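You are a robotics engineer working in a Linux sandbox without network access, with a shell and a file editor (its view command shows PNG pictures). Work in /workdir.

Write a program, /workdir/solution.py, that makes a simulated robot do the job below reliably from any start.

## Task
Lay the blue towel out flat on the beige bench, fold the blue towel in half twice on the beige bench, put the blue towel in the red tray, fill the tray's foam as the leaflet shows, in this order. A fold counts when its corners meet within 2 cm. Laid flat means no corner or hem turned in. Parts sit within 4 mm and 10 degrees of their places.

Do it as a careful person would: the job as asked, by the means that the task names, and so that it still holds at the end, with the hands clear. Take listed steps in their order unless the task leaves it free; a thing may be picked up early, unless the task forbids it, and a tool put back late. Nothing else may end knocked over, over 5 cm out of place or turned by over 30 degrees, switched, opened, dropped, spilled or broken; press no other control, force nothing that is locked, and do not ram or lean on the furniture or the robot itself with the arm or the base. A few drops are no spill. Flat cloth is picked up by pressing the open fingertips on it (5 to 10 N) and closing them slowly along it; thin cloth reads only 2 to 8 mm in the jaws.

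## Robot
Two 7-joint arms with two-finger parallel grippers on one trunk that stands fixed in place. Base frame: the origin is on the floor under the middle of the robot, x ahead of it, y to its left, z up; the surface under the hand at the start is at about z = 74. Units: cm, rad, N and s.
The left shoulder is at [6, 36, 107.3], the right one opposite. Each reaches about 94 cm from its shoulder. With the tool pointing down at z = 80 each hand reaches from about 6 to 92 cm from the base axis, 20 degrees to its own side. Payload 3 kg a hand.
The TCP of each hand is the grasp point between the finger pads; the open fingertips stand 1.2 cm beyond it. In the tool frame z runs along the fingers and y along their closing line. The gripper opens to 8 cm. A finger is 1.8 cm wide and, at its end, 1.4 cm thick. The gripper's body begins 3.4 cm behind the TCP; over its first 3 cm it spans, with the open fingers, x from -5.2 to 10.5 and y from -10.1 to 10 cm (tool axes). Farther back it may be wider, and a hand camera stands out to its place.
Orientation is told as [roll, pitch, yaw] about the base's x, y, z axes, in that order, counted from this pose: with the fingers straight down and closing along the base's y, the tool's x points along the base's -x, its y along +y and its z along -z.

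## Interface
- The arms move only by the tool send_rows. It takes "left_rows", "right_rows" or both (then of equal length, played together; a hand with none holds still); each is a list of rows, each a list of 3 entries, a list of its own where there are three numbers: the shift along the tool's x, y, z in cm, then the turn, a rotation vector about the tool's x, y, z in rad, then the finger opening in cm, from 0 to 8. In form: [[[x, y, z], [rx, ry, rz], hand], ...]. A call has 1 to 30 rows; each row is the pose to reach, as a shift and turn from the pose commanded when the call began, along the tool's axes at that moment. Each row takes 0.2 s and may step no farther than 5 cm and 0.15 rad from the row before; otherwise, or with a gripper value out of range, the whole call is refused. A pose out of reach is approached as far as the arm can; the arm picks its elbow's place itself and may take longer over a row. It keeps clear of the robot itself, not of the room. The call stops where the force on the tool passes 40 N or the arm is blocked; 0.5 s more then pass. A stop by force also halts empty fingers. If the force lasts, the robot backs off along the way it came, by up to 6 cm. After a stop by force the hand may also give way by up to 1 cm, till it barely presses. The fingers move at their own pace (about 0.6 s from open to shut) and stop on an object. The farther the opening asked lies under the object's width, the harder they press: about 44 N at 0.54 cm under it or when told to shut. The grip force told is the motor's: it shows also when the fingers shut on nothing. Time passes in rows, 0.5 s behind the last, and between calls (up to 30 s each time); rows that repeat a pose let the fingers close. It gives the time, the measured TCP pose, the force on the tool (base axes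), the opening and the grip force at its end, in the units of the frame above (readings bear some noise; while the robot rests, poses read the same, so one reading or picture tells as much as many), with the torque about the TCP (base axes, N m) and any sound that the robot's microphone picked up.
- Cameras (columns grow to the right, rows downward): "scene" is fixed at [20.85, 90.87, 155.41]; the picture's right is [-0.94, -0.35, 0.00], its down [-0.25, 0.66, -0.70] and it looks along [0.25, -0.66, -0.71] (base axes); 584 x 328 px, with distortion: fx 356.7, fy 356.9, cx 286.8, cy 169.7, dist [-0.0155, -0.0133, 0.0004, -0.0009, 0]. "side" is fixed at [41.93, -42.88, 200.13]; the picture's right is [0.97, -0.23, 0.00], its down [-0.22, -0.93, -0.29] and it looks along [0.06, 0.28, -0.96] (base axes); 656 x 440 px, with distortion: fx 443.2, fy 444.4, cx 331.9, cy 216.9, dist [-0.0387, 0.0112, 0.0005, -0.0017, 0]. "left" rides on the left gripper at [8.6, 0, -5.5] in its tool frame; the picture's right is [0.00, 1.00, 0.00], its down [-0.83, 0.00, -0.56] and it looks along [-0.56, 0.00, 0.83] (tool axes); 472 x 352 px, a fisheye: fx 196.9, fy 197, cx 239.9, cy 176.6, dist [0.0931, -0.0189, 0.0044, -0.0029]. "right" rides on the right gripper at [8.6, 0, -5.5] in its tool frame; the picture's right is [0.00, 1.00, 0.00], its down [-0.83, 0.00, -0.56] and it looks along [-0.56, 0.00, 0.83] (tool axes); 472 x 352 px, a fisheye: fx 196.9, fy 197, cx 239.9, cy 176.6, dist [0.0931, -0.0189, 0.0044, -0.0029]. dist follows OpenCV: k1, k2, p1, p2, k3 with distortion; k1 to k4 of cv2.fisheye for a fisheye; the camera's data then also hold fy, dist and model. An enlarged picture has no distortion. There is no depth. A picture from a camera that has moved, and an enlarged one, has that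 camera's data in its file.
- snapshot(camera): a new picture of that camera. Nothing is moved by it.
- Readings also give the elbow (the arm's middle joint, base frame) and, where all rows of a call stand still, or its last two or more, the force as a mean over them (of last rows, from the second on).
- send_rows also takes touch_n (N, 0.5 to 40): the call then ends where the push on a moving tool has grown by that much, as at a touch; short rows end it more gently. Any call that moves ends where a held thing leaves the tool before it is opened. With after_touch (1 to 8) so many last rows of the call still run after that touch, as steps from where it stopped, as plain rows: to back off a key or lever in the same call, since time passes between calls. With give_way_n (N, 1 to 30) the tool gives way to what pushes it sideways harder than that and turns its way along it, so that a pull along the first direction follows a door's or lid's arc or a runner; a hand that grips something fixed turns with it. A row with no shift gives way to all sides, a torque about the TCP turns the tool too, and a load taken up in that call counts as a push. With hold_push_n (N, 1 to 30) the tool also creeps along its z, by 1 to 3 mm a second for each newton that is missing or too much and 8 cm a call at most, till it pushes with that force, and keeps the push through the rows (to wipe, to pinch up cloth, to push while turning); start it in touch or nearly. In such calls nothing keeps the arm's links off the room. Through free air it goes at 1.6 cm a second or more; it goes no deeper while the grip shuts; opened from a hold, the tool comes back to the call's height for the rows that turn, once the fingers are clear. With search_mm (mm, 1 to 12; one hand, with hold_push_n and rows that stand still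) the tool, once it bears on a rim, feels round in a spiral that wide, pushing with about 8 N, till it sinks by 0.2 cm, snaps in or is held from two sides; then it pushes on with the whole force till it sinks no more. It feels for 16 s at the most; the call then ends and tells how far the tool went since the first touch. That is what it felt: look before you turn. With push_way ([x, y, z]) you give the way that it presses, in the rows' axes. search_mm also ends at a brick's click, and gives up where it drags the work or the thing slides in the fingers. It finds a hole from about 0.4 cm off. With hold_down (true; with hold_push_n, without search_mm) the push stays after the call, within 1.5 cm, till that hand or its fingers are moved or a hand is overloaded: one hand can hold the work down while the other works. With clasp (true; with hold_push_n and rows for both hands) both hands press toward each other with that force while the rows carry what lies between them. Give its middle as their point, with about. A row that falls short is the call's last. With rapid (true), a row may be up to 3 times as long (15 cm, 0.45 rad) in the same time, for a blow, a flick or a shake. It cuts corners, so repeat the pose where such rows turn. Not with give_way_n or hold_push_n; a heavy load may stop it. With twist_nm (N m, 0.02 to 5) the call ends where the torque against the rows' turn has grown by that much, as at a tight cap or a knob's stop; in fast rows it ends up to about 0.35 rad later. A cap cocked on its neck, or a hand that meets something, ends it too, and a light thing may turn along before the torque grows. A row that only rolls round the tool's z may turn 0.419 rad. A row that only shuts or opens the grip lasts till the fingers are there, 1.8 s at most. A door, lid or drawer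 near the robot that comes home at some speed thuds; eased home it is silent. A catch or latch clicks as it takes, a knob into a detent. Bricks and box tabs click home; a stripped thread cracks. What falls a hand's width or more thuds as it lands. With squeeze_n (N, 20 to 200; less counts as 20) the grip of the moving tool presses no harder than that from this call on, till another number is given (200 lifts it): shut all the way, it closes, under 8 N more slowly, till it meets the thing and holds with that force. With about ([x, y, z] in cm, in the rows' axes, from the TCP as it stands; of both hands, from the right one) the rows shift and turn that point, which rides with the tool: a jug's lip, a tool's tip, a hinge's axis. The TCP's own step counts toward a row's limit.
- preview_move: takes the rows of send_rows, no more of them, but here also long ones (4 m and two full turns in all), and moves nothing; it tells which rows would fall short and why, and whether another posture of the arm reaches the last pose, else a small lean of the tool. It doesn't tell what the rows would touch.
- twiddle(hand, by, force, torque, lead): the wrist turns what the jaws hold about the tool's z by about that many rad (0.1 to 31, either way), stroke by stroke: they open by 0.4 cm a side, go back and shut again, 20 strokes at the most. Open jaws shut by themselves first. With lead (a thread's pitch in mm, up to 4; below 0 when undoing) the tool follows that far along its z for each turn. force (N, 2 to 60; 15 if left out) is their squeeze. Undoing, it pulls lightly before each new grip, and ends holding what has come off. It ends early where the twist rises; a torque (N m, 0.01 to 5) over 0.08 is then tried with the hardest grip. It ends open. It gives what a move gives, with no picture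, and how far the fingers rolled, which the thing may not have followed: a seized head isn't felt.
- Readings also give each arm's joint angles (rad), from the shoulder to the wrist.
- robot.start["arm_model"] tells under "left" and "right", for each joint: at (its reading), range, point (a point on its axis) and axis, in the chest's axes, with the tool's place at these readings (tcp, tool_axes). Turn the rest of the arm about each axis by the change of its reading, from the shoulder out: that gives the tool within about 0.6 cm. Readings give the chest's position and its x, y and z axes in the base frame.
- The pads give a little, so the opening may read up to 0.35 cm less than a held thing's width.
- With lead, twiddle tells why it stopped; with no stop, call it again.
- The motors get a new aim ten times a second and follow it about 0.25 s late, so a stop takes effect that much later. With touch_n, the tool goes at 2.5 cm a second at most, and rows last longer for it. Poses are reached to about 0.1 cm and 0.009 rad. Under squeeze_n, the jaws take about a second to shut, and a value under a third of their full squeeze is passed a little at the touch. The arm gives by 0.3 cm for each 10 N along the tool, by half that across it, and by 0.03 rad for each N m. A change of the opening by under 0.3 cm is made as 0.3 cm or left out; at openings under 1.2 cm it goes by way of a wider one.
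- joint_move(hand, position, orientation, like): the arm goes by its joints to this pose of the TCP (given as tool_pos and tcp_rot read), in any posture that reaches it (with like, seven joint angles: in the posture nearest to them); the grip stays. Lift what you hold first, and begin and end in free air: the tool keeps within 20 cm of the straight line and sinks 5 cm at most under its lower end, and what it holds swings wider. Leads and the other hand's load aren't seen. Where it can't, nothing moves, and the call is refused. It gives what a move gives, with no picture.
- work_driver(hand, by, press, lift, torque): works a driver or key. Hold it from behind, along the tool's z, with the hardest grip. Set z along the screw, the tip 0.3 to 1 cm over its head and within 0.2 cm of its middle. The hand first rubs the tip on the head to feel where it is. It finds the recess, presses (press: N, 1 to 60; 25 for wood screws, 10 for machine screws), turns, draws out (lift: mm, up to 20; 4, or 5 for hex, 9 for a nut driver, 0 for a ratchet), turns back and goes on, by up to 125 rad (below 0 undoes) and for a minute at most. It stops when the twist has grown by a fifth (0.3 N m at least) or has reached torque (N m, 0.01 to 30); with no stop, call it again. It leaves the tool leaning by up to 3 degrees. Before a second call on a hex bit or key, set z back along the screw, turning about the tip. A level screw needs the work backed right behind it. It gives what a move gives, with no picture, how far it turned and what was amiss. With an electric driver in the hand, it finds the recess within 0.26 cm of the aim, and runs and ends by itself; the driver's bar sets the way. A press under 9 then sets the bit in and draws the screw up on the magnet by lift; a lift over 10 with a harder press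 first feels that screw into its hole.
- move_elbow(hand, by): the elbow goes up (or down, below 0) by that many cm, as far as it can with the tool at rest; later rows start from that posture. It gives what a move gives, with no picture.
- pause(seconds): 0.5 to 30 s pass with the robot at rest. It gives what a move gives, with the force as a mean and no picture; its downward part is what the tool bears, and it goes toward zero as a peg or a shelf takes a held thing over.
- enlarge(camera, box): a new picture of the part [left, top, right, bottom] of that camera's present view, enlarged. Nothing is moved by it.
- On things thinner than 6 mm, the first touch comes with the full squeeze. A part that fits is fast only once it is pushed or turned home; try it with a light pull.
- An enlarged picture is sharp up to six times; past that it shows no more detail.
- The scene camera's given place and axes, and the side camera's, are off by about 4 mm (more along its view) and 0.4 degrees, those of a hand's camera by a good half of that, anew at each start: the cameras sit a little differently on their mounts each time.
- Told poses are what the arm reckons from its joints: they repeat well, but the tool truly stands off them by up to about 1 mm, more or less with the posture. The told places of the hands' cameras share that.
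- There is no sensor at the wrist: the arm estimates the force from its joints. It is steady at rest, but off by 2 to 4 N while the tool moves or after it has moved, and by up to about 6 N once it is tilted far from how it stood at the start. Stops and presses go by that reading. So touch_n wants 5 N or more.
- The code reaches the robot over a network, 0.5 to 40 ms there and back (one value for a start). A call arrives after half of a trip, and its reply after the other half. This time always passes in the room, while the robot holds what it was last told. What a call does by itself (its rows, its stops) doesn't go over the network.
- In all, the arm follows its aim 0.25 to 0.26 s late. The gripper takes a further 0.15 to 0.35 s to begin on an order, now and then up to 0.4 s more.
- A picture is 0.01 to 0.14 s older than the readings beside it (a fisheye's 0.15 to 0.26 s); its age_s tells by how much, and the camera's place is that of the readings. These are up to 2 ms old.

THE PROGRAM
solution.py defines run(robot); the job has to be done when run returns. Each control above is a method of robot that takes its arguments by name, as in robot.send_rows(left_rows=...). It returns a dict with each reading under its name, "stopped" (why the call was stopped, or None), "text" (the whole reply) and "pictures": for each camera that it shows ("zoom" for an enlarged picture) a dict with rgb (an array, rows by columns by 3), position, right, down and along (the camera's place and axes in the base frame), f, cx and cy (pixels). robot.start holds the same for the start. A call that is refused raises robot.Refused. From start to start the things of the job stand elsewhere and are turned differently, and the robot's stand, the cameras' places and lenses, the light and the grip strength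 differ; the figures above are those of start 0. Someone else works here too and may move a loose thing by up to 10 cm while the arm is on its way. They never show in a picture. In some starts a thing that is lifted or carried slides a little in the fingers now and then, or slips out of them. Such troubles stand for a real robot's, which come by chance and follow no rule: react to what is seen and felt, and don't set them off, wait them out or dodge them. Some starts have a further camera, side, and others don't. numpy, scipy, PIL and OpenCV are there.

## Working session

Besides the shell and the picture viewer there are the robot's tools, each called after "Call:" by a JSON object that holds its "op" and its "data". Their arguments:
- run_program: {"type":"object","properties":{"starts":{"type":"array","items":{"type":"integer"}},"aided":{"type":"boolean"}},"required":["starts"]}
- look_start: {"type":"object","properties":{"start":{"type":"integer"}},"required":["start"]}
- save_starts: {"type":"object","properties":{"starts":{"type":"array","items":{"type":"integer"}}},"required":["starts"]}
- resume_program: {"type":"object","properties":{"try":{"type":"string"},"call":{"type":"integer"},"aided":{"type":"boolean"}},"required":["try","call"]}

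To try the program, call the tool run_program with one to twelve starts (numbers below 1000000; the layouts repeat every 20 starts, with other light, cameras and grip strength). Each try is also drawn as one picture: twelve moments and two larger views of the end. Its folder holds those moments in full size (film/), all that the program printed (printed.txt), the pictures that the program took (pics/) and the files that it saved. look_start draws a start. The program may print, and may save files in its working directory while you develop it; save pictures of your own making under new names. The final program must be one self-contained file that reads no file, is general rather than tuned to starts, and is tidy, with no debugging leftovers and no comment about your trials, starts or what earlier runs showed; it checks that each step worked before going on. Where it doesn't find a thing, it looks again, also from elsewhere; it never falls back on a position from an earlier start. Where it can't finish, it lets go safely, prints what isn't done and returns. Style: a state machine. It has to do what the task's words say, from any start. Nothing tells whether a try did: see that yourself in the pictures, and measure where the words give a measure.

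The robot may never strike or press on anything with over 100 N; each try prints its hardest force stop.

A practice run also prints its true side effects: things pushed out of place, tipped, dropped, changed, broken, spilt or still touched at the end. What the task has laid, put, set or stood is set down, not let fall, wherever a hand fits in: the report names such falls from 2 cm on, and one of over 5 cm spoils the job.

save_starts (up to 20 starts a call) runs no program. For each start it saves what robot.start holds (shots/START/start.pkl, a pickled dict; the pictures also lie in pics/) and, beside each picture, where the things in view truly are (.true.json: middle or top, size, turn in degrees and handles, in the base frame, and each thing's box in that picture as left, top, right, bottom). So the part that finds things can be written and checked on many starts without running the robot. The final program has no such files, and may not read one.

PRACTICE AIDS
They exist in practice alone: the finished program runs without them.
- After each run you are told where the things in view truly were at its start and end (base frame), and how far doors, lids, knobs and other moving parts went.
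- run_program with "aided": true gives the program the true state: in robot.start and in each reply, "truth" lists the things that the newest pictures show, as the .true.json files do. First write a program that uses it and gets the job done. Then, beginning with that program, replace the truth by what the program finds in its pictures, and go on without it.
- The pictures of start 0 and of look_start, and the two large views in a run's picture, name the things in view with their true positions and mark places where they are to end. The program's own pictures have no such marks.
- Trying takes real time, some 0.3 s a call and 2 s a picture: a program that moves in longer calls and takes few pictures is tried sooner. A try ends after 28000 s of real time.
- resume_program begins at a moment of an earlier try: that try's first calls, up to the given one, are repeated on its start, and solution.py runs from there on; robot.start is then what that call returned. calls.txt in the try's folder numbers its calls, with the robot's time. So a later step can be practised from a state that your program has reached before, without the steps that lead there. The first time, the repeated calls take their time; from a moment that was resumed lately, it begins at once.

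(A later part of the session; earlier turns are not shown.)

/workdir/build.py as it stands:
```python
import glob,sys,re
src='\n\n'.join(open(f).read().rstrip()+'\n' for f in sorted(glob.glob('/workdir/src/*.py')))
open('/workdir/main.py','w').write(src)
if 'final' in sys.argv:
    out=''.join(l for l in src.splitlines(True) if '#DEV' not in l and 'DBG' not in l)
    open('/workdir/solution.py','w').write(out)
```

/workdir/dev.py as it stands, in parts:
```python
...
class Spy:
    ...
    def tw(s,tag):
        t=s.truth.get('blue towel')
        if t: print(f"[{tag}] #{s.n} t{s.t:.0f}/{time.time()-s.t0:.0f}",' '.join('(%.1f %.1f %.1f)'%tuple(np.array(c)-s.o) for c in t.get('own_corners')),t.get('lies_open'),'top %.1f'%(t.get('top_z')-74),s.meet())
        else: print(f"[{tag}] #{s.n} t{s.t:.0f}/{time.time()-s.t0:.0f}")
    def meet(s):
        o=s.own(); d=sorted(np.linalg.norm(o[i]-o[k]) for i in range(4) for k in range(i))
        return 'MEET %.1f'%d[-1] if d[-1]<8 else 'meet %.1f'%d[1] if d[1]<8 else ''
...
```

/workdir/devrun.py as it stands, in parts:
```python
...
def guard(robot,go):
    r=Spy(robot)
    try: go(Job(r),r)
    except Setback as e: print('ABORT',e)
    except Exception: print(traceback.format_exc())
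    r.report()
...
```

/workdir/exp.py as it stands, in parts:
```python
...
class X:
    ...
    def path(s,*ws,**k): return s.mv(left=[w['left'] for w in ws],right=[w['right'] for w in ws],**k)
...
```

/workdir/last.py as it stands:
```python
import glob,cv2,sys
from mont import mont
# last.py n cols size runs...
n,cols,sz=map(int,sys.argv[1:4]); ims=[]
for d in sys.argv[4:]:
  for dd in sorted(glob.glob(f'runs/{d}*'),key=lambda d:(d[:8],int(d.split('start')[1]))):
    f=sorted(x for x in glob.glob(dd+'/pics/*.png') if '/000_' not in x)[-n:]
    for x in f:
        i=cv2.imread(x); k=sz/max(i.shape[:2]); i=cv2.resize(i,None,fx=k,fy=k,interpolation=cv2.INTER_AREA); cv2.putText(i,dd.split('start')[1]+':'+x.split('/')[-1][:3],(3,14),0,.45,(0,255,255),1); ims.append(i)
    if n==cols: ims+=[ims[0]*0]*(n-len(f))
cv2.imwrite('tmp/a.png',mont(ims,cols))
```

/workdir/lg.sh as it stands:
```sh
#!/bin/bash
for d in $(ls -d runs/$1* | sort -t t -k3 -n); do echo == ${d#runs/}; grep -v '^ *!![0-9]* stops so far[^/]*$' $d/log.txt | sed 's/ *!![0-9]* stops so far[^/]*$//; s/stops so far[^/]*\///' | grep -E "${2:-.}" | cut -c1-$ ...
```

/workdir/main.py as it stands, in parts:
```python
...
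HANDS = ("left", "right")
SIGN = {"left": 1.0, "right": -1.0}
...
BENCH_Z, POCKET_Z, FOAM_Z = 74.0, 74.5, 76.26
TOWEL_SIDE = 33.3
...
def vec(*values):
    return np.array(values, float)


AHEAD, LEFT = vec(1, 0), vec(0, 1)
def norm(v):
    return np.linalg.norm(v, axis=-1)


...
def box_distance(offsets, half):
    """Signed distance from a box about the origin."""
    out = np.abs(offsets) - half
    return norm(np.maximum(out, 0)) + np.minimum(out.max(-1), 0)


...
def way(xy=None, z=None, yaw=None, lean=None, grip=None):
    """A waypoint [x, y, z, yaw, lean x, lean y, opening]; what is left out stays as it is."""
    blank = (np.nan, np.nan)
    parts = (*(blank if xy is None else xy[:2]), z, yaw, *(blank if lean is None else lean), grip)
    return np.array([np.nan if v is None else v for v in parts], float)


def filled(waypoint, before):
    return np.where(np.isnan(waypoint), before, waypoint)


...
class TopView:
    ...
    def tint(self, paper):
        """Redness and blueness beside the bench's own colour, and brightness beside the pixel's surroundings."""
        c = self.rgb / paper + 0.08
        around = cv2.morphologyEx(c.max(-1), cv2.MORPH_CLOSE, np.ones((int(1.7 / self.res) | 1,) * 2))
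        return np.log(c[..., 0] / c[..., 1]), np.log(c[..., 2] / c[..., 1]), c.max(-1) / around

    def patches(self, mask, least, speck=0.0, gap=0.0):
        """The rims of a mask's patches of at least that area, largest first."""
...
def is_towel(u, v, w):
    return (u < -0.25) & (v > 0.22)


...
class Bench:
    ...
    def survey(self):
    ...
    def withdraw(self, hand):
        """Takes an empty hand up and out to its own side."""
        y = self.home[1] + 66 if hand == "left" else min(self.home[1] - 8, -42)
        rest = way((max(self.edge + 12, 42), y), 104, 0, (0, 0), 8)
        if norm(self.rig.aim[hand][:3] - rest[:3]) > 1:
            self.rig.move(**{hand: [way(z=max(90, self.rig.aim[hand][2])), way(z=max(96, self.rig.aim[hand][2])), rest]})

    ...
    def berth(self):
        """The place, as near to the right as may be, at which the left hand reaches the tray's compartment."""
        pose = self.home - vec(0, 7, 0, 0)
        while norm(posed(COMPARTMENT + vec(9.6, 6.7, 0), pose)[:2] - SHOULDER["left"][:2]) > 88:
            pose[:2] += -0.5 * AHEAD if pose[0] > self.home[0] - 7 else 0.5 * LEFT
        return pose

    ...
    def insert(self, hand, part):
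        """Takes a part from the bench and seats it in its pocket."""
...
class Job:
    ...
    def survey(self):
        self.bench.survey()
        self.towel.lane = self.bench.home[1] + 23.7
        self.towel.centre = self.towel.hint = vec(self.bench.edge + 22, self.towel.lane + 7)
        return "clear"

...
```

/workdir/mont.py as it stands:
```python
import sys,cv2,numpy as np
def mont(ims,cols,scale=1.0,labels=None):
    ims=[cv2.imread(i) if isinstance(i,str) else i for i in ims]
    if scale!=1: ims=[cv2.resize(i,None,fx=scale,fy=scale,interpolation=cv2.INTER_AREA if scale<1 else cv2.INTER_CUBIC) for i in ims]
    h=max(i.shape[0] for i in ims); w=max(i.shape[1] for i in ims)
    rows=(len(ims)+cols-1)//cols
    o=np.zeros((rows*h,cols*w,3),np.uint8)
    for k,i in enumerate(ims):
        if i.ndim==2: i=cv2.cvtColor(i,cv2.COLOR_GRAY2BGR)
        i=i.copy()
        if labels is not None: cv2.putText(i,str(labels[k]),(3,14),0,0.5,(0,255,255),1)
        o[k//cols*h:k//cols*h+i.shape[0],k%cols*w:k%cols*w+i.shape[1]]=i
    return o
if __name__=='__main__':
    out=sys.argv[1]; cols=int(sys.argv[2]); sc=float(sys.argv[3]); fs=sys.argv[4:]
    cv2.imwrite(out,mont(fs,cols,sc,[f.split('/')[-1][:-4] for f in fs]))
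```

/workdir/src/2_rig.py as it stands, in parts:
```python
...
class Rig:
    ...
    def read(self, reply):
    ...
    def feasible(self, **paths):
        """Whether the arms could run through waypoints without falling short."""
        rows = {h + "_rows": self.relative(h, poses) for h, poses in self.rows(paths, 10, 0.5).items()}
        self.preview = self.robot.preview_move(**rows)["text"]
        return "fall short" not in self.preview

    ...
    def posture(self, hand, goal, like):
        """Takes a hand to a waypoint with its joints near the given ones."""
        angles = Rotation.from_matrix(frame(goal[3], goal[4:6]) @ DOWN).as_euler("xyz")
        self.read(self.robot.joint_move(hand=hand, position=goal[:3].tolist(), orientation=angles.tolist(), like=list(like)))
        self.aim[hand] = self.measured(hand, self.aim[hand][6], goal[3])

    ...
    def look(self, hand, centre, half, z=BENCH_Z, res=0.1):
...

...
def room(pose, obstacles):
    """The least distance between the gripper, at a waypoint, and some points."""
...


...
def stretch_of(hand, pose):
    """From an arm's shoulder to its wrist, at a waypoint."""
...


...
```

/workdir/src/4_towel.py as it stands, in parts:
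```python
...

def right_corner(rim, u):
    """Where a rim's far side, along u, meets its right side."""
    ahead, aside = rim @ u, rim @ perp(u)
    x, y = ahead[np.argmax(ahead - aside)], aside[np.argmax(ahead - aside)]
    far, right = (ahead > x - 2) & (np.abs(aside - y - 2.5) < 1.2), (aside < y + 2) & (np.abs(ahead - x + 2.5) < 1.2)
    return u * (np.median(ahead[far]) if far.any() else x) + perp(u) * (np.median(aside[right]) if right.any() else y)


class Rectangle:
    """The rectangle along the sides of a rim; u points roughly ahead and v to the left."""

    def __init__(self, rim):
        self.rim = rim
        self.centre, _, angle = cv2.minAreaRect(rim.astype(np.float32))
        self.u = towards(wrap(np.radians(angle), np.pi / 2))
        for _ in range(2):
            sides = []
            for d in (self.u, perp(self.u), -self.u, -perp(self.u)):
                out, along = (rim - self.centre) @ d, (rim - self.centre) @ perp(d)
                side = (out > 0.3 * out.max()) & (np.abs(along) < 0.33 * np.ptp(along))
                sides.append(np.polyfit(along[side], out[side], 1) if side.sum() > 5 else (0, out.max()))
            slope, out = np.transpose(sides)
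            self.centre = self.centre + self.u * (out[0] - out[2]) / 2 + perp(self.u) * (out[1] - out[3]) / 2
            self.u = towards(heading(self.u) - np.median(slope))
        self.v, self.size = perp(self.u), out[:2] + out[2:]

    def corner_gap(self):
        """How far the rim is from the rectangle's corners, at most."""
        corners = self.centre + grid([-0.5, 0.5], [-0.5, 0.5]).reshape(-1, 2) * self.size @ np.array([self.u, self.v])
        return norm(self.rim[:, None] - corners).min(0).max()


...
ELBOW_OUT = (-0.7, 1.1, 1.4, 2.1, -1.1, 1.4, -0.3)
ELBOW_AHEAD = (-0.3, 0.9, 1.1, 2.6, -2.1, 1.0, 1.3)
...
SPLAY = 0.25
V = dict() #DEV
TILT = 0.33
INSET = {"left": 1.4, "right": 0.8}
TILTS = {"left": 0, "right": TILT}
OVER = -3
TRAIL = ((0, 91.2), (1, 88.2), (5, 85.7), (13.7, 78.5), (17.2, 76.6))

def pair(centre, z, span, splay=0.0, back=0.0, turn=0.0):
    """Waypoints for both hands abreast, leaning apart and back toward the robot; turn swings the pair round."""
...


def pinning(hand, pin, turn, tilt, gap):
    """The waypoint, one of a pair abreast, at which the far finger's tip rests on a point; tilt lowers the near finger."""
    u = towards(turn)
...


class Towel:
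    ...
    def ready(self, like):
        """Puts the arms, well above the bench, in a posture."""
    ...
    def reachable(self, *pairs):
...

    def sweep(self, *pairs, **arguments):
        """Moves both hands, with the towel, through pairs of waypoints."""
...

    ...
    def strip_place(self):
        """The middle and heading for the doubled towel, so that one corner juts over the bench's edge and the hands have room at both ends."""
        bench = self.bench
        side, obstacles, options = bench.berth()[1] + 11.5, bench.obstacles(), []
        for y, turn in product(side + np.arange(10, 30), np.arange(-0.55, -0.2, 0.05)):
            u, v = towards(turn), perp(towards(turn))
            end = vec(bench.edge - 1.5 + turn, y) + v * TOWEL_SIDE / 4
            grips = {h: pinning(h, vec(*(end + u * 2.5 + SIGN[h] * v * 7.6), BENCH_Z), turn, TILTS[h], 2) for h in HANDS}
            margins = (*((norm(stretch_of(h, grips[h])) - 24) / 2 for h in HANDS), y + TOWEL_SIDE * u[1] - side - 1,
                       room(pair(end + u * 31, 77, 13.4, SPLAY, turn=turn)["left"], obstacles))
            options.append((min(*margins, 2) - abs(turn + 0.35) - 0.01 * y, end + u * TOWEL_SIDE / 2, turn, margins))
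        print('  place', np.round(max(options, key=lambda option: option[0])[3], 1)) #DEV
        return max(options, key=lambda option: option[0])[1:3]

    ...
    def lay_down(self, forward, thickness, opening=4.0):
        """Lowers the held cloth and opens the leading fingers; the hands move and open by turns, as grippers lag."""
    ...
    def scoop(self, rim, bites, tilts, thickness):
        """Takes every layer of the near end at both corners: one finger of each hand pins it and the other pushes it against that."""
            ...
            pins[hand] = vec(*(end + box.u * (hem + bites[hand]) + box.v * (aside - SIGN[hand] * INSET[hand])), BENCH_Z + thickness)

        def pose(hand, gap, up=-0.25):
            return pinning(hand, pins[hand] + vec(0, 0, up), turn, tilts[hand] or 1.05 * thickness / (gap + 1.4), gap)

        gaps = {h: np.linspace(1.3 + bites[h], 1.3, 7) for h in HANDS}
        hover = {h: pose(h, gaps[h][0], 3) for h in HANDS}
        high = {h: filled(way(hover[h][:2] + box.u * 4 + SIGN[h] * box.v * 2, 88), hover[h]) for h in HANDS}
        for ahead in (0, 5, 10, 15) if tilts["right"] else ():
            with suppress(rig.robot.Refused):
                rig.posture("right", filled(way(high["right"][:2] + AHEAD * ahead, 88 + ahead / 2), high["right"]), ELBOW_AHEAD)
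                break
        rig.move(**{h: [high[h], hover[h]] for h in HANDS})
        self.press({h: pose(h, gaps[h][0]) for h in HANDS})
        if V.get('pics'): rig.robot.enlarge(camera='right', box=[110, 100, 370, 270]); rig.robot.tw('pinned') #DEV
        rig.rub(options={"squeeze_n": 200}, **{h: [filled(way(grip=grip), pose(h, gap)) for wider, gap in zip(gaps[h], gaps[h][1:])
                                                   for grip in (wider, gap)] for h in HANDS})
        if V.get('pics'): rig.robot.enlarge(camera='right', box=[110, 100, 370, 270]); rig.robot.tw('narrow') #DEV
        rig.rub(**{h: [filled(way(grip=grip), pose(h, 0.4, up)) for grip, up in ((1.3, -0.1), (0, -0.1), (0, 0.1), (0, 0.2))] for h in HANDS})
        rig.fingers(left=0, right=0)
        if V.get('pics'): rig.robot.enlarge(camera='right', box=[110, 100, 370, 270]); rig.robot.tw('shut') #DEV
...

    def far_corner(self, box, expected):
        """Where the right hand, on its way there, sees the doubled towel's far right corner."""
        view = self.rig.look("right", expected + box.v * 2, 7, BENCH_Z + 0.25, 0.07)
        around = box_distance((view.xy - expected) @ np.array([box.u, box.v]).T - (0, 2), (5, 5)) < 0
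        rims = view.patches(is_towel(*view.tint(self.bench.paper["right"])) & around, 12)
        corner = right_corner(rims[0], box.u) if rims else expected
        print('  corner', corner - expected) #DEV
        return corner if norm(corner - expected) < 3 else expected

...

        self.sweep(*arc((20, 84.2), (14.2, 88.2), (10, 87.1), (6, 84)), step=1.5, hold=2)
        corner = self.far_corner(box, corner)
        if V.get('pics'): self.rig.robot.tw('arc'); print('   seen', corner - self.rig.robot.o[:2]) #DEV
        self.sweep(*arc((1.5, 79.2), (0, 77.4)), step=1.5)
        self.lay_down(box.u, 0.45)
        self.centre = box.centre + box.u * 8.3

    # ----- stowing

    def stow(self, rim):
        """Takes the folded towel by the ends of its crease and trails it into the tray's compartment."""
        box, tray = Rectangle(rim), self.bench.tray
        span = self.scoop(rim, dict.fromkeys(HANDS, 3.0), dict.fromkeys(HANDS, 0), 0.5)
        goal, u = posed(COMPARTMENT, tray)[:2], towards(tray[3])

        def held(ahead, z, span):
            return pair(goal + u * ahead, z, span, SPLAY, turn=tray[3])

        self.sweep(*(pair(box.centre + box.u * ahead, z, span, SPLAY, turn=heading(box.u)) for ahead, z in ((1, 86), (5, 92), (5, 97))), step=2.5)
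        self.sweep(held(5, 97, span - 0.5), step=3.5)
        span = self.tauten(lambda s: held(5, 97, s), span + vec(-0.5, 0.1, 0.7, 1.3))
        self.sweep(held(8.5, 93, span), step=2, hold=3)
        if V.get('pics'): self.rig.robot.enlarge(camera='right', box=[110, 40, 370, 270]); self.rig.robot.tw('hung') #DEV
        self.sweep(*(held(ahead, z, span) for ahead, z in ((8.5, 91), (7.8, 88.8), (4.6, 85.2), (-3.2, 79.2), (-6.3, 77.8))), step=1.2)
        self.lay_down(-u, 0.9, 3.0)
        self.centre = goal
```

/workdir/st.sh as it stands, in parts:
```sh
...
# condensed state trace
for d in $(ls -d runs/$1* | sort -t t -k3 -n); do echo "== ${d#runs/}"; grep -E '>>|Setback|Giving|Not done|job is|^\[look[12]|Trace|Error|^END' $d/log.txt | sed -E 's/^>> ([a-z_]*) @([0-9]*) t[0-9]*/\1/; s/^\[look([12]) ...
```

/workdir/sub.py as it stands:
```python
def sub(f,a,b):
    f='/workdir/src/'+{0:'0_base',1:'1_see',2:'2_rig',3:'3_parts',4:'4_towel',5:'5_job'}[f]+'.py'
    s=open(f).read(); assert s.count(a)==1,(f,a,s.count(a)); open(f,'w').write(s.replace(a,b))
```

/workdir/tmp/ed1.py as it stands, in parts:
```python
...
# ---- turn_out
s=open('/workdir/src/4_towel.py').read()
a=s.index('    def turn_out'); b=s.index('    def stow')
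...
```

View /workdir/tmp/a.png

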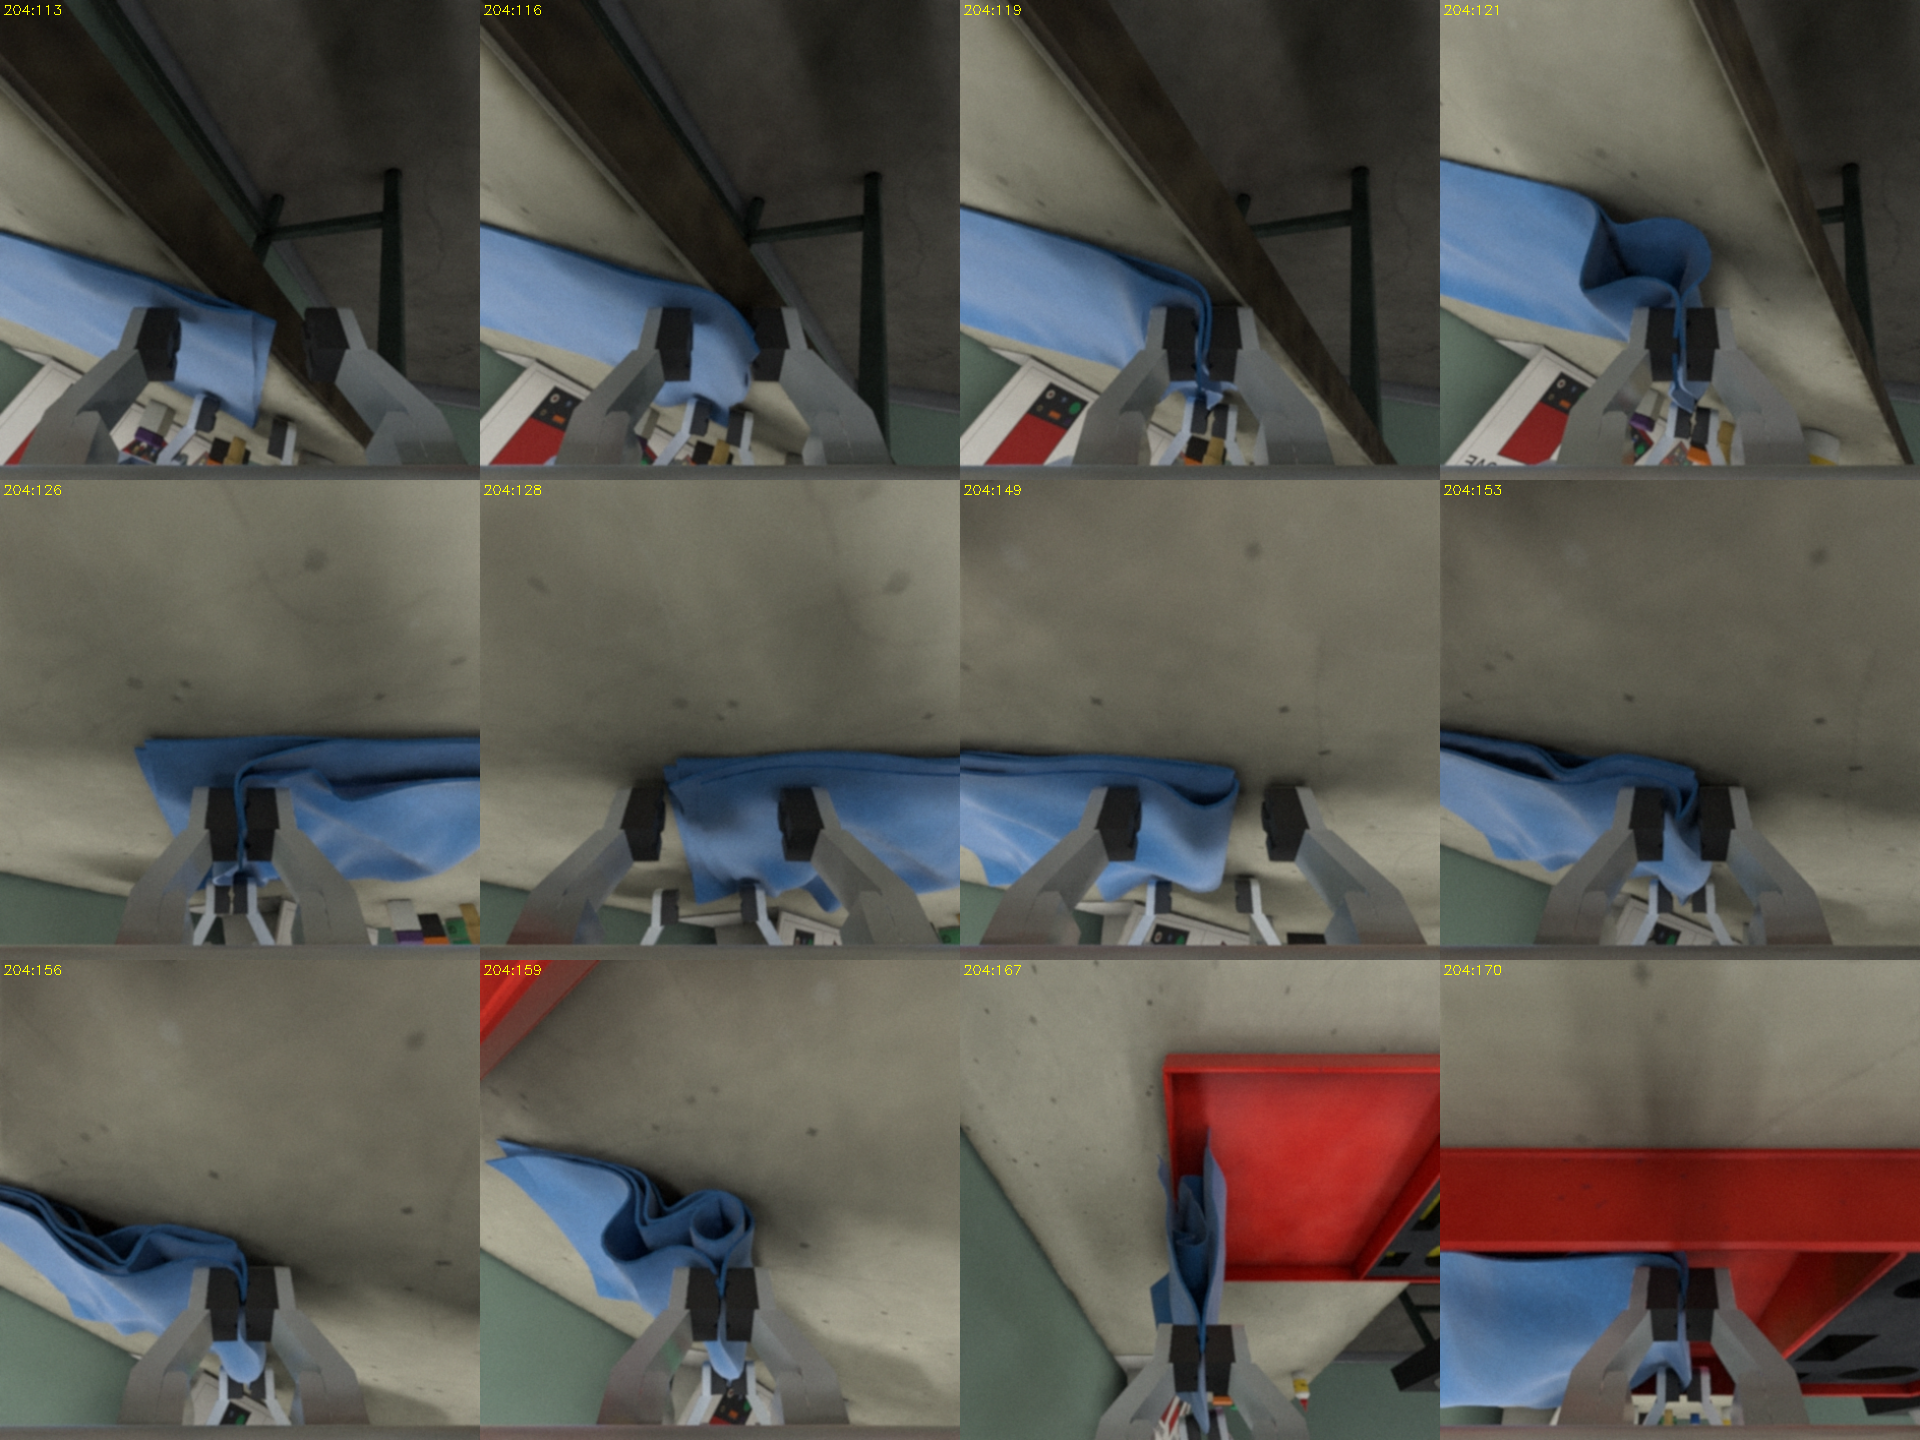

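```bash
cd /workdir; cp -r src tmp/src_069; python - <<'E'
from sub import sub
f='src/4_towel.py'; s=open(f).read()
a=s.index('def right_corner'); b=s.index('class Rectangle')
s=s[:a]+'''def corner_of(rim, u, v):
    """Where the two sides of a rim that face along u and along v meet."""
    a, b = rim @ u, rim @ v
    x, y = a[np.argmax(a + b)], b[np.argmax(a + b)]
    first, second = (a > x - 2) & (np.abs(b - y + 2.5) < 1.2), (b > y - 2) & (np.abs(a - x + 2.5) < 1.2)
    return u * (np.median(a[first]) if first.any() else x) + v * (np.median(b[second]) if second.any() else y)


'''+s[b:]
a=s.index('    def far_corner'); b=s.index('    # ----- stowing')
s=s[:a]+'''    def ledge(self):
        """The y at which both hands have most room to work on the doubled towel's end at the bench's edge."""
        bench, options = self.bench, []
        obstacles, side = bench.obstacles(), bench.berth()[1] + 11.5
        for y in side + np.arange(12.5, 32):
            grips = {h: pinning(h, vec(bench.edge + 1.5, y + SIGN[h] * 7.6, BENCH_Z), 0, TILT, 4.3) for h in HANDS}
            margins = [margin for h in HANDS for margin in ((norm(stretch_of(h, grips[h])) - 24) / 2, room(grips[h], obstacles))]
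            margins.append(room(pair(vec(bench.edge + 29, y), 77, 13.4, SPLAY)["left"], obstacles))
            options.append((min(*margins, 2) - 0.02 * abs(y), y, margins))
        print('  ledge', max(options)[1], np.round(max(options)[2], 1)) #DEV
        return max(options)[1]

    def near_corner(self, expected):
        """Where the right hand, on its way there, sees the doubled towel's near right corner."""
        view = self.rig.look("right", expected + LEFT * 2, 7, BENCH_Z + 0.15, 0.07)
        around = box_distance(view.xy - expected - (0, 2), (5, 5)) < 0
        rims = view.patches(is_towel(*view.tint(self.bench.paper["right"])) & around, 8)
        corner = corner_of(rims[0], -AHEAD, -LEFT) if rims else expected
        print('  corner', corner - expected) #DEV
        return corner if norm(corner - expected) < 3 else expected

    def fold_twice(self, rim):
        """Takes the doubled towel's near end, draws the other one to the bench's edge and lays the first on it there."""
        rig, edge, y, bites = self.rig, self.bench.edge, self.ledge(), {"left": 2.3, "right": 3.0}
        print('  jut %.2f' % (self.bench.edge - rim[:, 0].min()), 'edge %.2f' % (self.bench.edge - self.rig.robot.edge)) #DEV
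        span = self.scoop(rim, bites, TILTS, 0.26)
        aside = span / 2 + INSET["right"] + 0.7

        def held(*points, back=0.0):
            return ({h: pair(vec(edge + x, y), z + 3 - bites[h], span, SPLAY, back)[h] for h in HANDS} for x, z in points)

        def arc(corner, *points):
            return ({h: pair(corner + vec(x + bites[h], aside), z, span, SPLAY)[h] for h in HANDS} for x, z in points)

        self.sweep(*held((6, 88), (4, 99)), step=2.5)
        if V.get('pics'): rig.robot.snapshot(camera='scene'); rig.robot.tw('up') #DEV
        self.sweep(*held((-5, 104), (-5, 97), back=-0.3), step=2, hold=2)
        if V.get('pics'): rig.robot.snapshot(camera='scene'); rig.robot.tw('hung') #DEV
        corner = vec(edge - JUT, y - aside)
        self.sweep(*held((4, 96), (14, 89), (21, 78)), *arc(corner, (TOWEL_SIDE - 7.5, 77)), step=2)
        if V.get('pics'): rig.robot.snapshot(camera='scene'); rig.robot.tw('drawn') #DEV
        self.sweep(*arc(corner, (20, 84.2), (14.2, 88.2), (10, 87.1), (6, 84)), step=1.5, hold=2)
        corner = self.near_corner(corner)
        if V.get('pics'): self.rig.robot.tw('arc'); print('   seen', corner - self.rig.robot.o[:2]) #DEV
        self.sweep(*arc(corner, (1.7, 79.2), (0.2, 77.4)), step=1.5)
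        self.lay_down(-AHEAD, 0.45)
        self.centre = corner + TOWEL_SIDE / 4

'''+s[b:]
s=s.replace('OVER = -3\n','OVER, JUT = -3, 1.5\n').replace('bench.edge - 1.5 + turn','bench.edge - JUT + turn')
s=s.replace("dict.fromkeys(HANDS, 3.0), dict.fromkeys(HANDS, 0)","dict.fromkeys(HANDS, 3.0), dict.fromkeys(HANDS, TILT)").replace("by the ends of its crease and trails","by the corners of its jutting side and trails")
open(f,'w').write(s)
sub(4,'''        for ahead in (0, 5, 10, 15) if tilts["right"] else ():
            with suppress(rig.robot.Refused):
                rig.posture("right", filled(way(high["right"][:2] + AHEAD * ahead, 88 + ahead / 2), high["right"]), ELBOW_AHEAD)
                break
''','''        for hand in HANDS[::-1]:
            for ahead in (0, 5, 10, 15) if tilts[hand] else ():
                with suppress(rig.robot.Refused):
                    rig.posture(hand, filled(way(high[hand][:2] + vec(1, SIGN[hand] / 3) * ahead, 88 + ahead / 2), high[hand]), ELBOW_AHEAD)
                    break
''')
E
python build.py; cat > solution.py <<'E'
import sys; sys.path.insert(0,'/workdir')
from devrun import *
def go(j,r):
    j.survey(); t=j.towel; rig=j.rig; j.bench.withdraw('left'); t.ready(ELBOW_OUT); e=j.bench.edge
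    y=t.ledge(); print('edge',e,'y',y)
    t.sweep(pair(vec(e+14,y),99,13,SPLAY)); print(rig.joints)
    for x in (-5,-3,-1,1):
        for back in (0,-.3,-.5):
            ok=rig.feasible(**t.reachable(pair(vec(e+4,y),99,13,SPLAY),pair(vec(e+x,y),104,13,SPLAY,back),pair(vec(e+x,y),97,13,SPLAY,back)))
            print(x,back,ok,'' if ok else rig.preview[:260].replace('\n',' '))
    try: t.sweep(pair(vec(e+4,y),99,13,SPLAY),pair(vec(e-5,y),104,13,SPLAY,-.3))
    finally: r.snapshot(camera='scene'); print(rig.joints)
def run(robot): guard(robot,go)
E
```

```text
(no output)
```

Call:
{"op": "run_program", "data": {"starts": [208,211,218], "aided": true}}

```text
start 208: the program ran to its end; ended at 23 s after 28 calls; force stops 0; side effects: none; picture: runs/070_start208/film.png
truly, at the start (base frame, cm): blue towel middle [43.5, 6.3, 76.0], its own corners [[47.1, 6.8, 74.1], [49.3, -2.7, 75.6], [46.4, -5.5, 75.5], [37.9, 15.0, 74.1]], 28% lying open; beige bench top [49.7, 8.0, 74.0], turned -90.0 degrees; red tray top [53.0, -24.0, 74.4], turned -90.0 degrees; grease tin middle [42.5, 43.2, 75.8], turned -168.0 degrees; oil bottle middle [43.5, 56.2, 78.3], turned -16.0 degrees; threadlock bottle middle [67.5, 16.1, 77.5], turned 57.0 degrees; bit case middle [31.1, 48.2, 76.1], turned -6.0 degrees; earplug case middle [50.9, 28.1, 76.0], turned 152.0 degrees; air coupling middle [45.6, 33.9, 76.1], turned 69.0 degrees; leaflet middle [64.6, 47.0, 88.3], turned -91.0 degrees; red tray middle [46.5, -24.0, 75.5], turned -90.0 degrees
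truly, at the end (base frame, cm): blue towel middle [43.5, 6.3, 76.0], its own corners [[47.1, 6.8, 74.1], [49.3, -2.7, 75.6], [46.4, -5.5, 75.5], [37.9, 15.0, 74.1]], 28% lying open; beige bench top [49.7, 8.0, 74.0], turned -90.0 degrees; red tray top [53.0, -24.0, 74.4], turned -90.0 degrees; grease tin middle [42.5, 43.2, 75.8], turned -168.0 degrees; oil bottle middle [43.5, 56.2, 78.3], turned -16.0 degrees; threadlock bottle middle [67.5, 16.1, 77.5], turned 57.0 degrees; bit case middle [31.1, 48.2, 76.1], turned -6.0 degrees; earplug case middle [50.9, 28.1, 76.0], turned 152.0 degrees; air coupling middle [45.6, 33.9, 76.1], turned 69.0 degrees; red tray middle [46.5, -24.0, 75.5], turned -90.0 degrees

start 211: the program ran to its end; ended at 25 s after 28 calls; force stops 0; side effects: none; picture: runs/070_start211/film.png
truly, at the start (base frame, cm): blue towel middle [54.0, -8.9, 76.1], its own corners [[58.1, -9.2, 74.1], [62.0, -15.4, 75.5], [52.7, -20.8, 74.1], [46.8, 2.0, 74.1]], 31% lying open; beige bench top [54.7, -7.0, 74.0], turned -90.0 degrees; red tray top [58.0, -39.0, 74.4], turned -90.0 degrees; grease tin middle [57.8, 27.8, 75.8], turned -38.0 degrees; oil bottle middle [34.1, 21.8, 78.3], turned 126.0 degrees; threadlock bottle middle [33.4, 8.6, 77.5], turned -24.0 degrees; bit case middle [34.2, 37.1, 76.1], turned -61.0 degrees; earplug case middle [43.2, 28.3, 76.0], turned -23.0 degrees; air coupling middle [44.8, 21.2, 76.1], turned 3.0 degrees; leaflet middle [71.4, 31.5, 88.3], turned -90.0 degrees; red tray middle [51.5, -39.0, 75.5], turned -90.0 degrees
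truly, at the end (base frame, cm): blue towel middle [54.0, -8.9, 76.1], its own corners [[58.1, -9.2, 74.1], [62.0, -15.4, 75.5], [52.7, -20.8, 74.1], [46.8, 2.0, 74.1]], 31% lying open; beige bench top [54.7, -7.0, 74.0], turned -90.0 degrees; red tray top [58.0, -39.0, 74.4], turned -90.0 degrees; grease tin middle [57.8, 27.8, 75.8], turned -38.0 degrees; oil bottle middle [34.1, 21.8, 78.3], turned 126.0 degrees; threadlock bottle middle [33.4, 8.6, 77.5], turned -24.0 degrees; bit case middle [34.2, 37.1, 76.1], turned -61.0 degrees; earplug case middle [43.2, 28.3, 76.0], turned -23.0 degrees; air coupling middle [44.8, 21.2, 76.1], turned 3.0 degrees

start 218: the program ran to its end; ended at 23 s after 28 calls; force stops 0; side effects: none; picture: runs/070_start218/film.png
truly, at the start (base frame, cm): blue towel middle [56.2, 10.2, 75.9], its own corners [[58.0, 13.7, 74.1], [65.6, 10.5, 74.1], [64.9, 1.8, 75.0], [44.5, 12.8, 74.1]], 31% lying open; beige bench top [49.8, 13.0, 74.0], turned -90.0 degrees; red tray top [53.0, -19.0, 74.4], turned -90.0 degrees; grease tin middle [40.0, 40.3, 75.8], turned -160.0 degrees; oil bottle middle [32.1, 32.5, 78.3], turned -145.0 degrees; threadlock bottle middle [41.5, 29.6, 77.5], turned -128.0 degrees; bit case middle [37.6, 50.3, 76.1], turned 25.0 degrees; earplug case middle [47.3, 24.5, 76.0], turned 139.0 degrees; air coupling middle [55.1, 56.3, 76.1], turned -89.0 degrees; leaflet middle [66.9, 47.7, 88.3], turned -91.0 degrees; red tray middle [46.5, -19.0, 75.5], turned -90.0 degrees
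truly, at the end (base frame, cm): blue towel middle [56.2, 10.2, 75.9], its own corners [[58.0, 13.7, 74.1], [65.6, 10.5, 74.1], [64.9, 1.8, 75.0], [44.5, 12.8, 74.1]], 31% lying open; beige bench top [49.8, 13.0, 74.0], turned -90.0 degrees; red tray top [53.0, -19.0, 74.4], turned -90.0 degrees; grease tin middle [40.0, 40.3, 75.8], turned -160.0 degrees; oil bottle middle [32.1, 32.5, 78.3], turned -145.0 degrees; threadlock bottle middle [41.5, 29.6, 77.5], turned -128.0 degrees; bit case middle [37.6, 50.3, 76.1], turned 25.0 degrees; earplug case middle [47.3, 24.5, 76.0], turned 139.0 degrees; air coupling middle [55.1, 56.3, 76.1], turned -89.0 degrees; red tray middle [46.5, -19.0, 75.5], turned -90.0 degrees
```

```bash
cd /workdir; ./lg.sh 070 . 330 | grep -v -E "END|end\]"; python last.py 1 3 600 070_start208 070_start211 070_start218
```

```text
== 070_start208
  ledge -0.2048114322260659 [ 0.4 15.9  0.2  0.2  6.1]
edge 25.285094875644024 y -0.2048114322260659
{'left': array([-1.01,  1.38,  1.81,  2.51, -1.26,  1.31, -0.05]), 'right': array([-1.15,  0.97,  1.82,  2.56, -0.98,  0.96, -0.21])}
-5 0 True 
-5 -0.3 True 
-5 -0.5 True 
-3 0 True 
-3 -0.3 True 
-3 -0.5 True 
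-1 0 True 
-1 -0.3 True 
-1 -0.5 True 
1 0 True 
1 -0.3 True 
1 -0.5 True 
{'left': array([-1.02,  1.45,  2.03,  2.77, -0.85,  1.31,  0.19]), 'right': array([-1.2 ,  1.2 ,  2.14,  2.81, -0.63,  1.13, -0.01])}
== 070_start211
  ledge 0.4145856038207043 [ 1.2 20.   1.5  9.6  7.9]
edge 30.217691961915598 y 0.4145856038207043
{'left': array([-1.1 ,  0.91,  1.74,  2.44, -0.92,  0.94, -0.33]), 'right': array([-1.08,  0.86,  1.73,  2.43, -0.87,  0.91, -0.34])}
-5 0 True 
-5 -0.3 True 
-5 -0.5 True 
-3 0 True 
-3 -0.3 True 
-3 -0.5 True 
-1 0 True 
-1 -0.3 True 
-1 -0.5 True 
1 0 True 
1 -0.3 True 
1 -0.5 True 
{'left': array([-1.22,  1.13,  2.09,  2.71, -0.6 ,  1.14, -0.14]), 'right': array([-1.2 ,  1.1 ,  2.08,  2.7 , -0.58,  1.12, -0.14])}
== 070_start218
  ledge 0.02462103839127039 [ 0.3 11.1  0.3  0.5  7.6]
edge 25.170739834277114 y 0.02462103839127039
{'left': array([-1.02,  1.41,  1.81,  2.52, -1.26,  1.34, -0.04]), 'right': array([-1.13,  1.03,  1.81,  2.56, -1.03,  1.  , -0.17])}
-5 0 True 
-5 -0.3 True 
-5 -0.5 True 
-3 0 True 
-3 -0.3 True 
-3 -0.5 True 
-1 0 True 
-1 -0.3 True 
-1 -0.5 True 
1 0 True 
1 -0.3 True 
1 -0.5 True 
{'left': array([-1.03,  1.46,  2.04,  2.77, -0.86,  1.32,  0.2 ]), 'right': array([-1.16,  1.25,  2.11,  2.8 , -0.68,  1.16,  0.04])}
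```

```bash
cd /workdir; for s in 206 208; do echo == $s; awk '/^>> fold_once/{p=1} /^>> make_room/{p=0} p' runs/069_start$s/log.txt | sed -E 's/t[0-9]+\/[0-9]+ //; s/ 0\.[0-9]+ top/ top/; s/ +/ /g; s/area [0-9]* fill//' | cut -c1-150 | head -32; done;  awk '/^>> fold_once/{p=1} /^>> stow/{p=0} p' runs/069_start211/log.txt | sed -E 's/t[0-9]+\/[0-9]+ //; s/ 0\.[0-9]+ top/ top/; s/ +/ /g; s/area [0-9]* fill//' | cut -c1-150
```

```text
== 206
>> fold_once @96 t159
 place [3.6 2.7 2.6 2.4]
 press [(0.28, 10), (0.31, 10)] lifted [0.23, 0.23]
 span 31.1 [ 3 4 6 11]
[look1] #114 (-3.0 8.4 -0.3) (28.9 -2.1 0.1) (31.2 -1.2 0.1) (-1.1 7.3 0.2) top 2.4 meet 2.5
 neat False [34.04 16.41]  0.984 gap 2.2 groove 1.2 0.5 c [16.06 -2.44] -0.36
Setback in 'fold_once': the first fold is not neat
>> fold_once @418 t755
 place [3.6 2.7 2.6 2.4]
 press [(0.31, 8), (0.29, 26)] !!422 stopped in row 5 (right hand): limit at 40 N
 !!423 stopped in row 3 (right hand): limit at 40 N
 lifted [0.29, 0.29]
 span 31.1 [5 6 5 7]
[look1] #437 (-2.5 7.8 2.3) (28.6 -4.1 0.3) (28.8 -3.9 0.2) (-0.5 9.5 0.1) top 2.3 meet 2.6
 neat True [33.39 16.49]  1.004 gap 0.4 groove 0.0 0.0 c [15.4 -2.5] -0.36
>> fold_twice @437 t796
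 jut 2.59 edge -0.81
 press [(0.27, 8), (0.21, 11)][pinned] #442 (-2.6 7.9 -0.2) (28.6 -4.1 0.3) (28.8 -3.9 0.2) (-0.4 9.5 0.1) top 1.2 meet 2.7
[narrow] #444 (-1.8 7.9 -0.1) (28.3 -4.1 0.3) (28.5 -3.9 0.3) (0.0 9.6 0.1) top 1.4 meet 2.5
[shut] #447 (-0.8 7.3 0.6) (28.3 -4.1 0.3) (28.6 -3.9 0.3) (-1.0 9.7 0.4) top 2.0 meet 2.4
 lifted [0.2, 0.2]
[lifted] #449 (1.9 6.3 3.3) (28.3 -4.1 0.3) (28.6 -3.9 0.3) (1.6 8.9 3.1) top 4.7 meet 2.6
 corner [-0.14 -0.34]
[arc] #451 (19.5 0.1 8.8) (28.3 -4.0 0.3) (28.6 -3.9 0.3) (18.9 2.7 8.6) top 10.2 meet 2.7
 seen [28.13 -4.19]
[down] #454 (25.0 -2.2 1.4) (28.3 -4.0 0.6) (28.6 -3.9 0.3) (24.4 0.3 1.5) top 2.8 MEET 5.9
[open] #456 (27.2 -2.5 2.6) (28.3 -4.0 0.3) (28.6 -3.9 0.3) (25.3 -0.5 1.0) top 2.6 MEET 4.7
[look2] #459 (27.3 -2.6 2.5) (28.3 -4.0 0.3) (28.6 -3.9 0.3) (25.5 -0.6 2.4) top 2.5 MEET 4.5
 neat False [16.6 16.45]  1.005 gap 0.3 groove 3.4 2.4 c [23.25 -5.31] -0.36
Setback in 'fold_twice': the second fold is not neat
== 208
>> fold_once @308 t517
 place [2. 2.2 2. 2.3]
 press [(0.3, 12), (0.33, 1)] !!312 stopped in row 1 (right hand): limit at 40 N
 lifted [0.26, 0.26]
 span 31.5 [2 3 3 8]
[look1] #327 (-3.0 9.0 0.4) (-2.4 8.4 1.3) (28.4 -3.8 1.9) (26.4 -0.9 0.1) top 1.9 meet 3.5
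 neat True [33.75 16.62]  1.003 gap 0.4 groove 0.0 0.0 c [15.79 -2.48] -0.39
>> fold_twice @327 t562
 jut 2.30 edge -0.80
 press [(0.3, 6), (0.24, 9)][pinned] #332 (-2.9 9.0 0.6) (-2.4 8.4 1.0) (28.4 -3.8 1.9) (26.4 -0.9 0.1) top 1.9 meet 3.5
 !!333 stopped in row 8 (left hand): the held thing left the tool
 !!334 stopped in row 3 (left hand): the held thing left the tool
 !!335 stopped in row 3 (left hand): the held thing left the tool
[narrow] #337 (-1.7 8.4 1.7) (-1.6 8.1 1.8) (28.2 -3.7 2.1) (26.4 -0.8 0.1) top 2.1 meet 3.4
[shut] #340 (-1.0 8.2 2.3) (-1.0 8.0 2.4) (28.2 -3.7 2.2) (26.4 -0.8 0.1) top 2.4 meet 3.4
 lifted [0.18, 0.26]
[lifted] #342 (1.7 7.1 4.8) (1.6 6.9 4.9) (28.2 -3.7 2.2) (26.4 -0.8 0.1) top 4.9 meet 3.4
 corner [0.26 1.01]
[arc] #344 (19.7 -0.3 10.4) (19.7 -0.6 10.4) (28.2 -3.6 2.2) (26.4 -0.8 0.1) top 10.4 meet 3.3
 seen [28.52 -3.56]
[down] #347 (25.6 -1.5 3.1) (25.6 -1.8 3.2) (28.1 -3.6 2.1) (26.7 -0.8 0.0) top 3.2 MEET 3.3
[open] #349 (28.2 -2.6 2.3) (28.2 -3.2 1.2) (28.2 -4.2 1.3) (26.8 -1.0 0.1) top 2.7 MEET 3.5
 !!350 right hand: row 1 (row 1: joint 3, 6 at its end; short by 0.9 cm and 0.0 rad)
Setback in 'fold_twice': a move was cut short
 !!354 right hand: row 1 (row 1: joint 3, 6 at its end; short by 3.3 cm and 0.0 rad)
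>> fold_once @74 t115
 place [4.3 2.1 8.6 2.5]
 !!77 stopped in row 5 (right hand): limit at 40 N
 press [(0.29, 7), (0.28, 10)] !!79 stopped in row 5 (right hand): limit at 40 N
 !!80 stopped in row 2 (right hand): limit at 40 N
 lifted [0.26, 0.26]
 span 31.0 [0 0 0 6]
[look1] #95 (-2.6 21.6 -0.2) (28.9 9.5 0.1) (29.1 8.8 0.1) (-2.4 20.4 0.1) top 1.6 meet 1.2
 neat True [33.42 16.35]  1.004 gap 0.5 groove 0.0 0.0 c [15.95 10.41] -0.35
>> fold_twice @95 t158
 jut 1.65 edge -0.55
 press [(0.26, 8), (0.22, 8)][pinned] #100 (-2.7 21.5 0.1) (28.9 9.5 0.1) (29.1 8.8 0.1) (-2.4 20.4 0.4) top 1.7 meet 1.1
 !!101 stopped in row 12 (right hand): the held thing left the tool
[narrow] #103 (-1.3 21.1 1.7) (28.9 9.5 0.1) (26.8 7.2 0.1) (-1.5 20.9 2.4) top 2.4 meet 3.1
[shut] #106 (-0.6 20.9 2.0) (28.9 9.5 0.1) (26.8 7.2 0.1) (-0.5 20.8 2.8) top 2.8 meet 3.1
 lifted [0.18, 0.28]
[lifted] #109 (2.3 20.1 4.9) (28.9 9.5 0.1) (26.8 7.2 0.1) (2.2 20.2 5.6) top 5.6 meet 3.1
 corner [-1.97 -1.64]
[arc] #111 (20.4 13.5 10.4) (28.9 9.5 0.1) (26.8 7.2 0.1) (20.5 13.5 11.1) top 11.1 meet 3.1
 seen [27.04 7.45]
[down] #114 (24.2 10.0 3.0) (28.9 9.5 0.1) (26.8 7.1 0.1) (24.3 9.9 3.7) top 3.7 MEET 4.7
[open] #116 (26.2 8.8 1.0) (28.9 9.5 0.1) (26.9 7.1 0.1) (27.6 8.0 1.4) top 2.9 MEET 3.1
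[look2] #119 (26.1 8.7 0.9) (28.9 9.5 0.1) (26.8 7.1 0.1) (27.8 7.8 0.8) top 2.9 MEET 3.2
 neat True [16.67 17.14]  0.995 gap 0.7 groove 3.1 0.3 c [23.11 6.26] -0.37
```

```bash
cd /workdir; grep -h "limit at 40" runs/069_start2{00,02,03,06,08,11}/calls.log | python -c "
import sys,re,collections
rows=[]
for l in sys.stdin:
    h=re.search(r'\((left|right) hand\)',l); 
    if not h: continue
    m=re.search(r'\|%s\d+ \[([^]]*)\] \[([^]]*)\] w([\d.]*) F\[([^]]*)\] q\[([^]]*)\]'%h[1][0],l)
    k=(h[1][0],tuple(round(float(x)/3)*3 for x in m[1].split(',')))
    rows.append((k,m[2],m[3],m[4],m[5]))
c=collections.Counter(r[0] for r in rows); seen=set()
for r in rows:
    if r[0] not in seen: seen.add(r[0]); print(c[r[0]],*r)
"
```

```text
Traceback (most recent call last):
  File "<string>", line 8, in <module>
    k=(h[1][0],tuple(round(float(x)/3)*3 for x in m[1].split(',')))
                                                  ~^^^
TypeError: 'NoneType' object is not subscriptable
```

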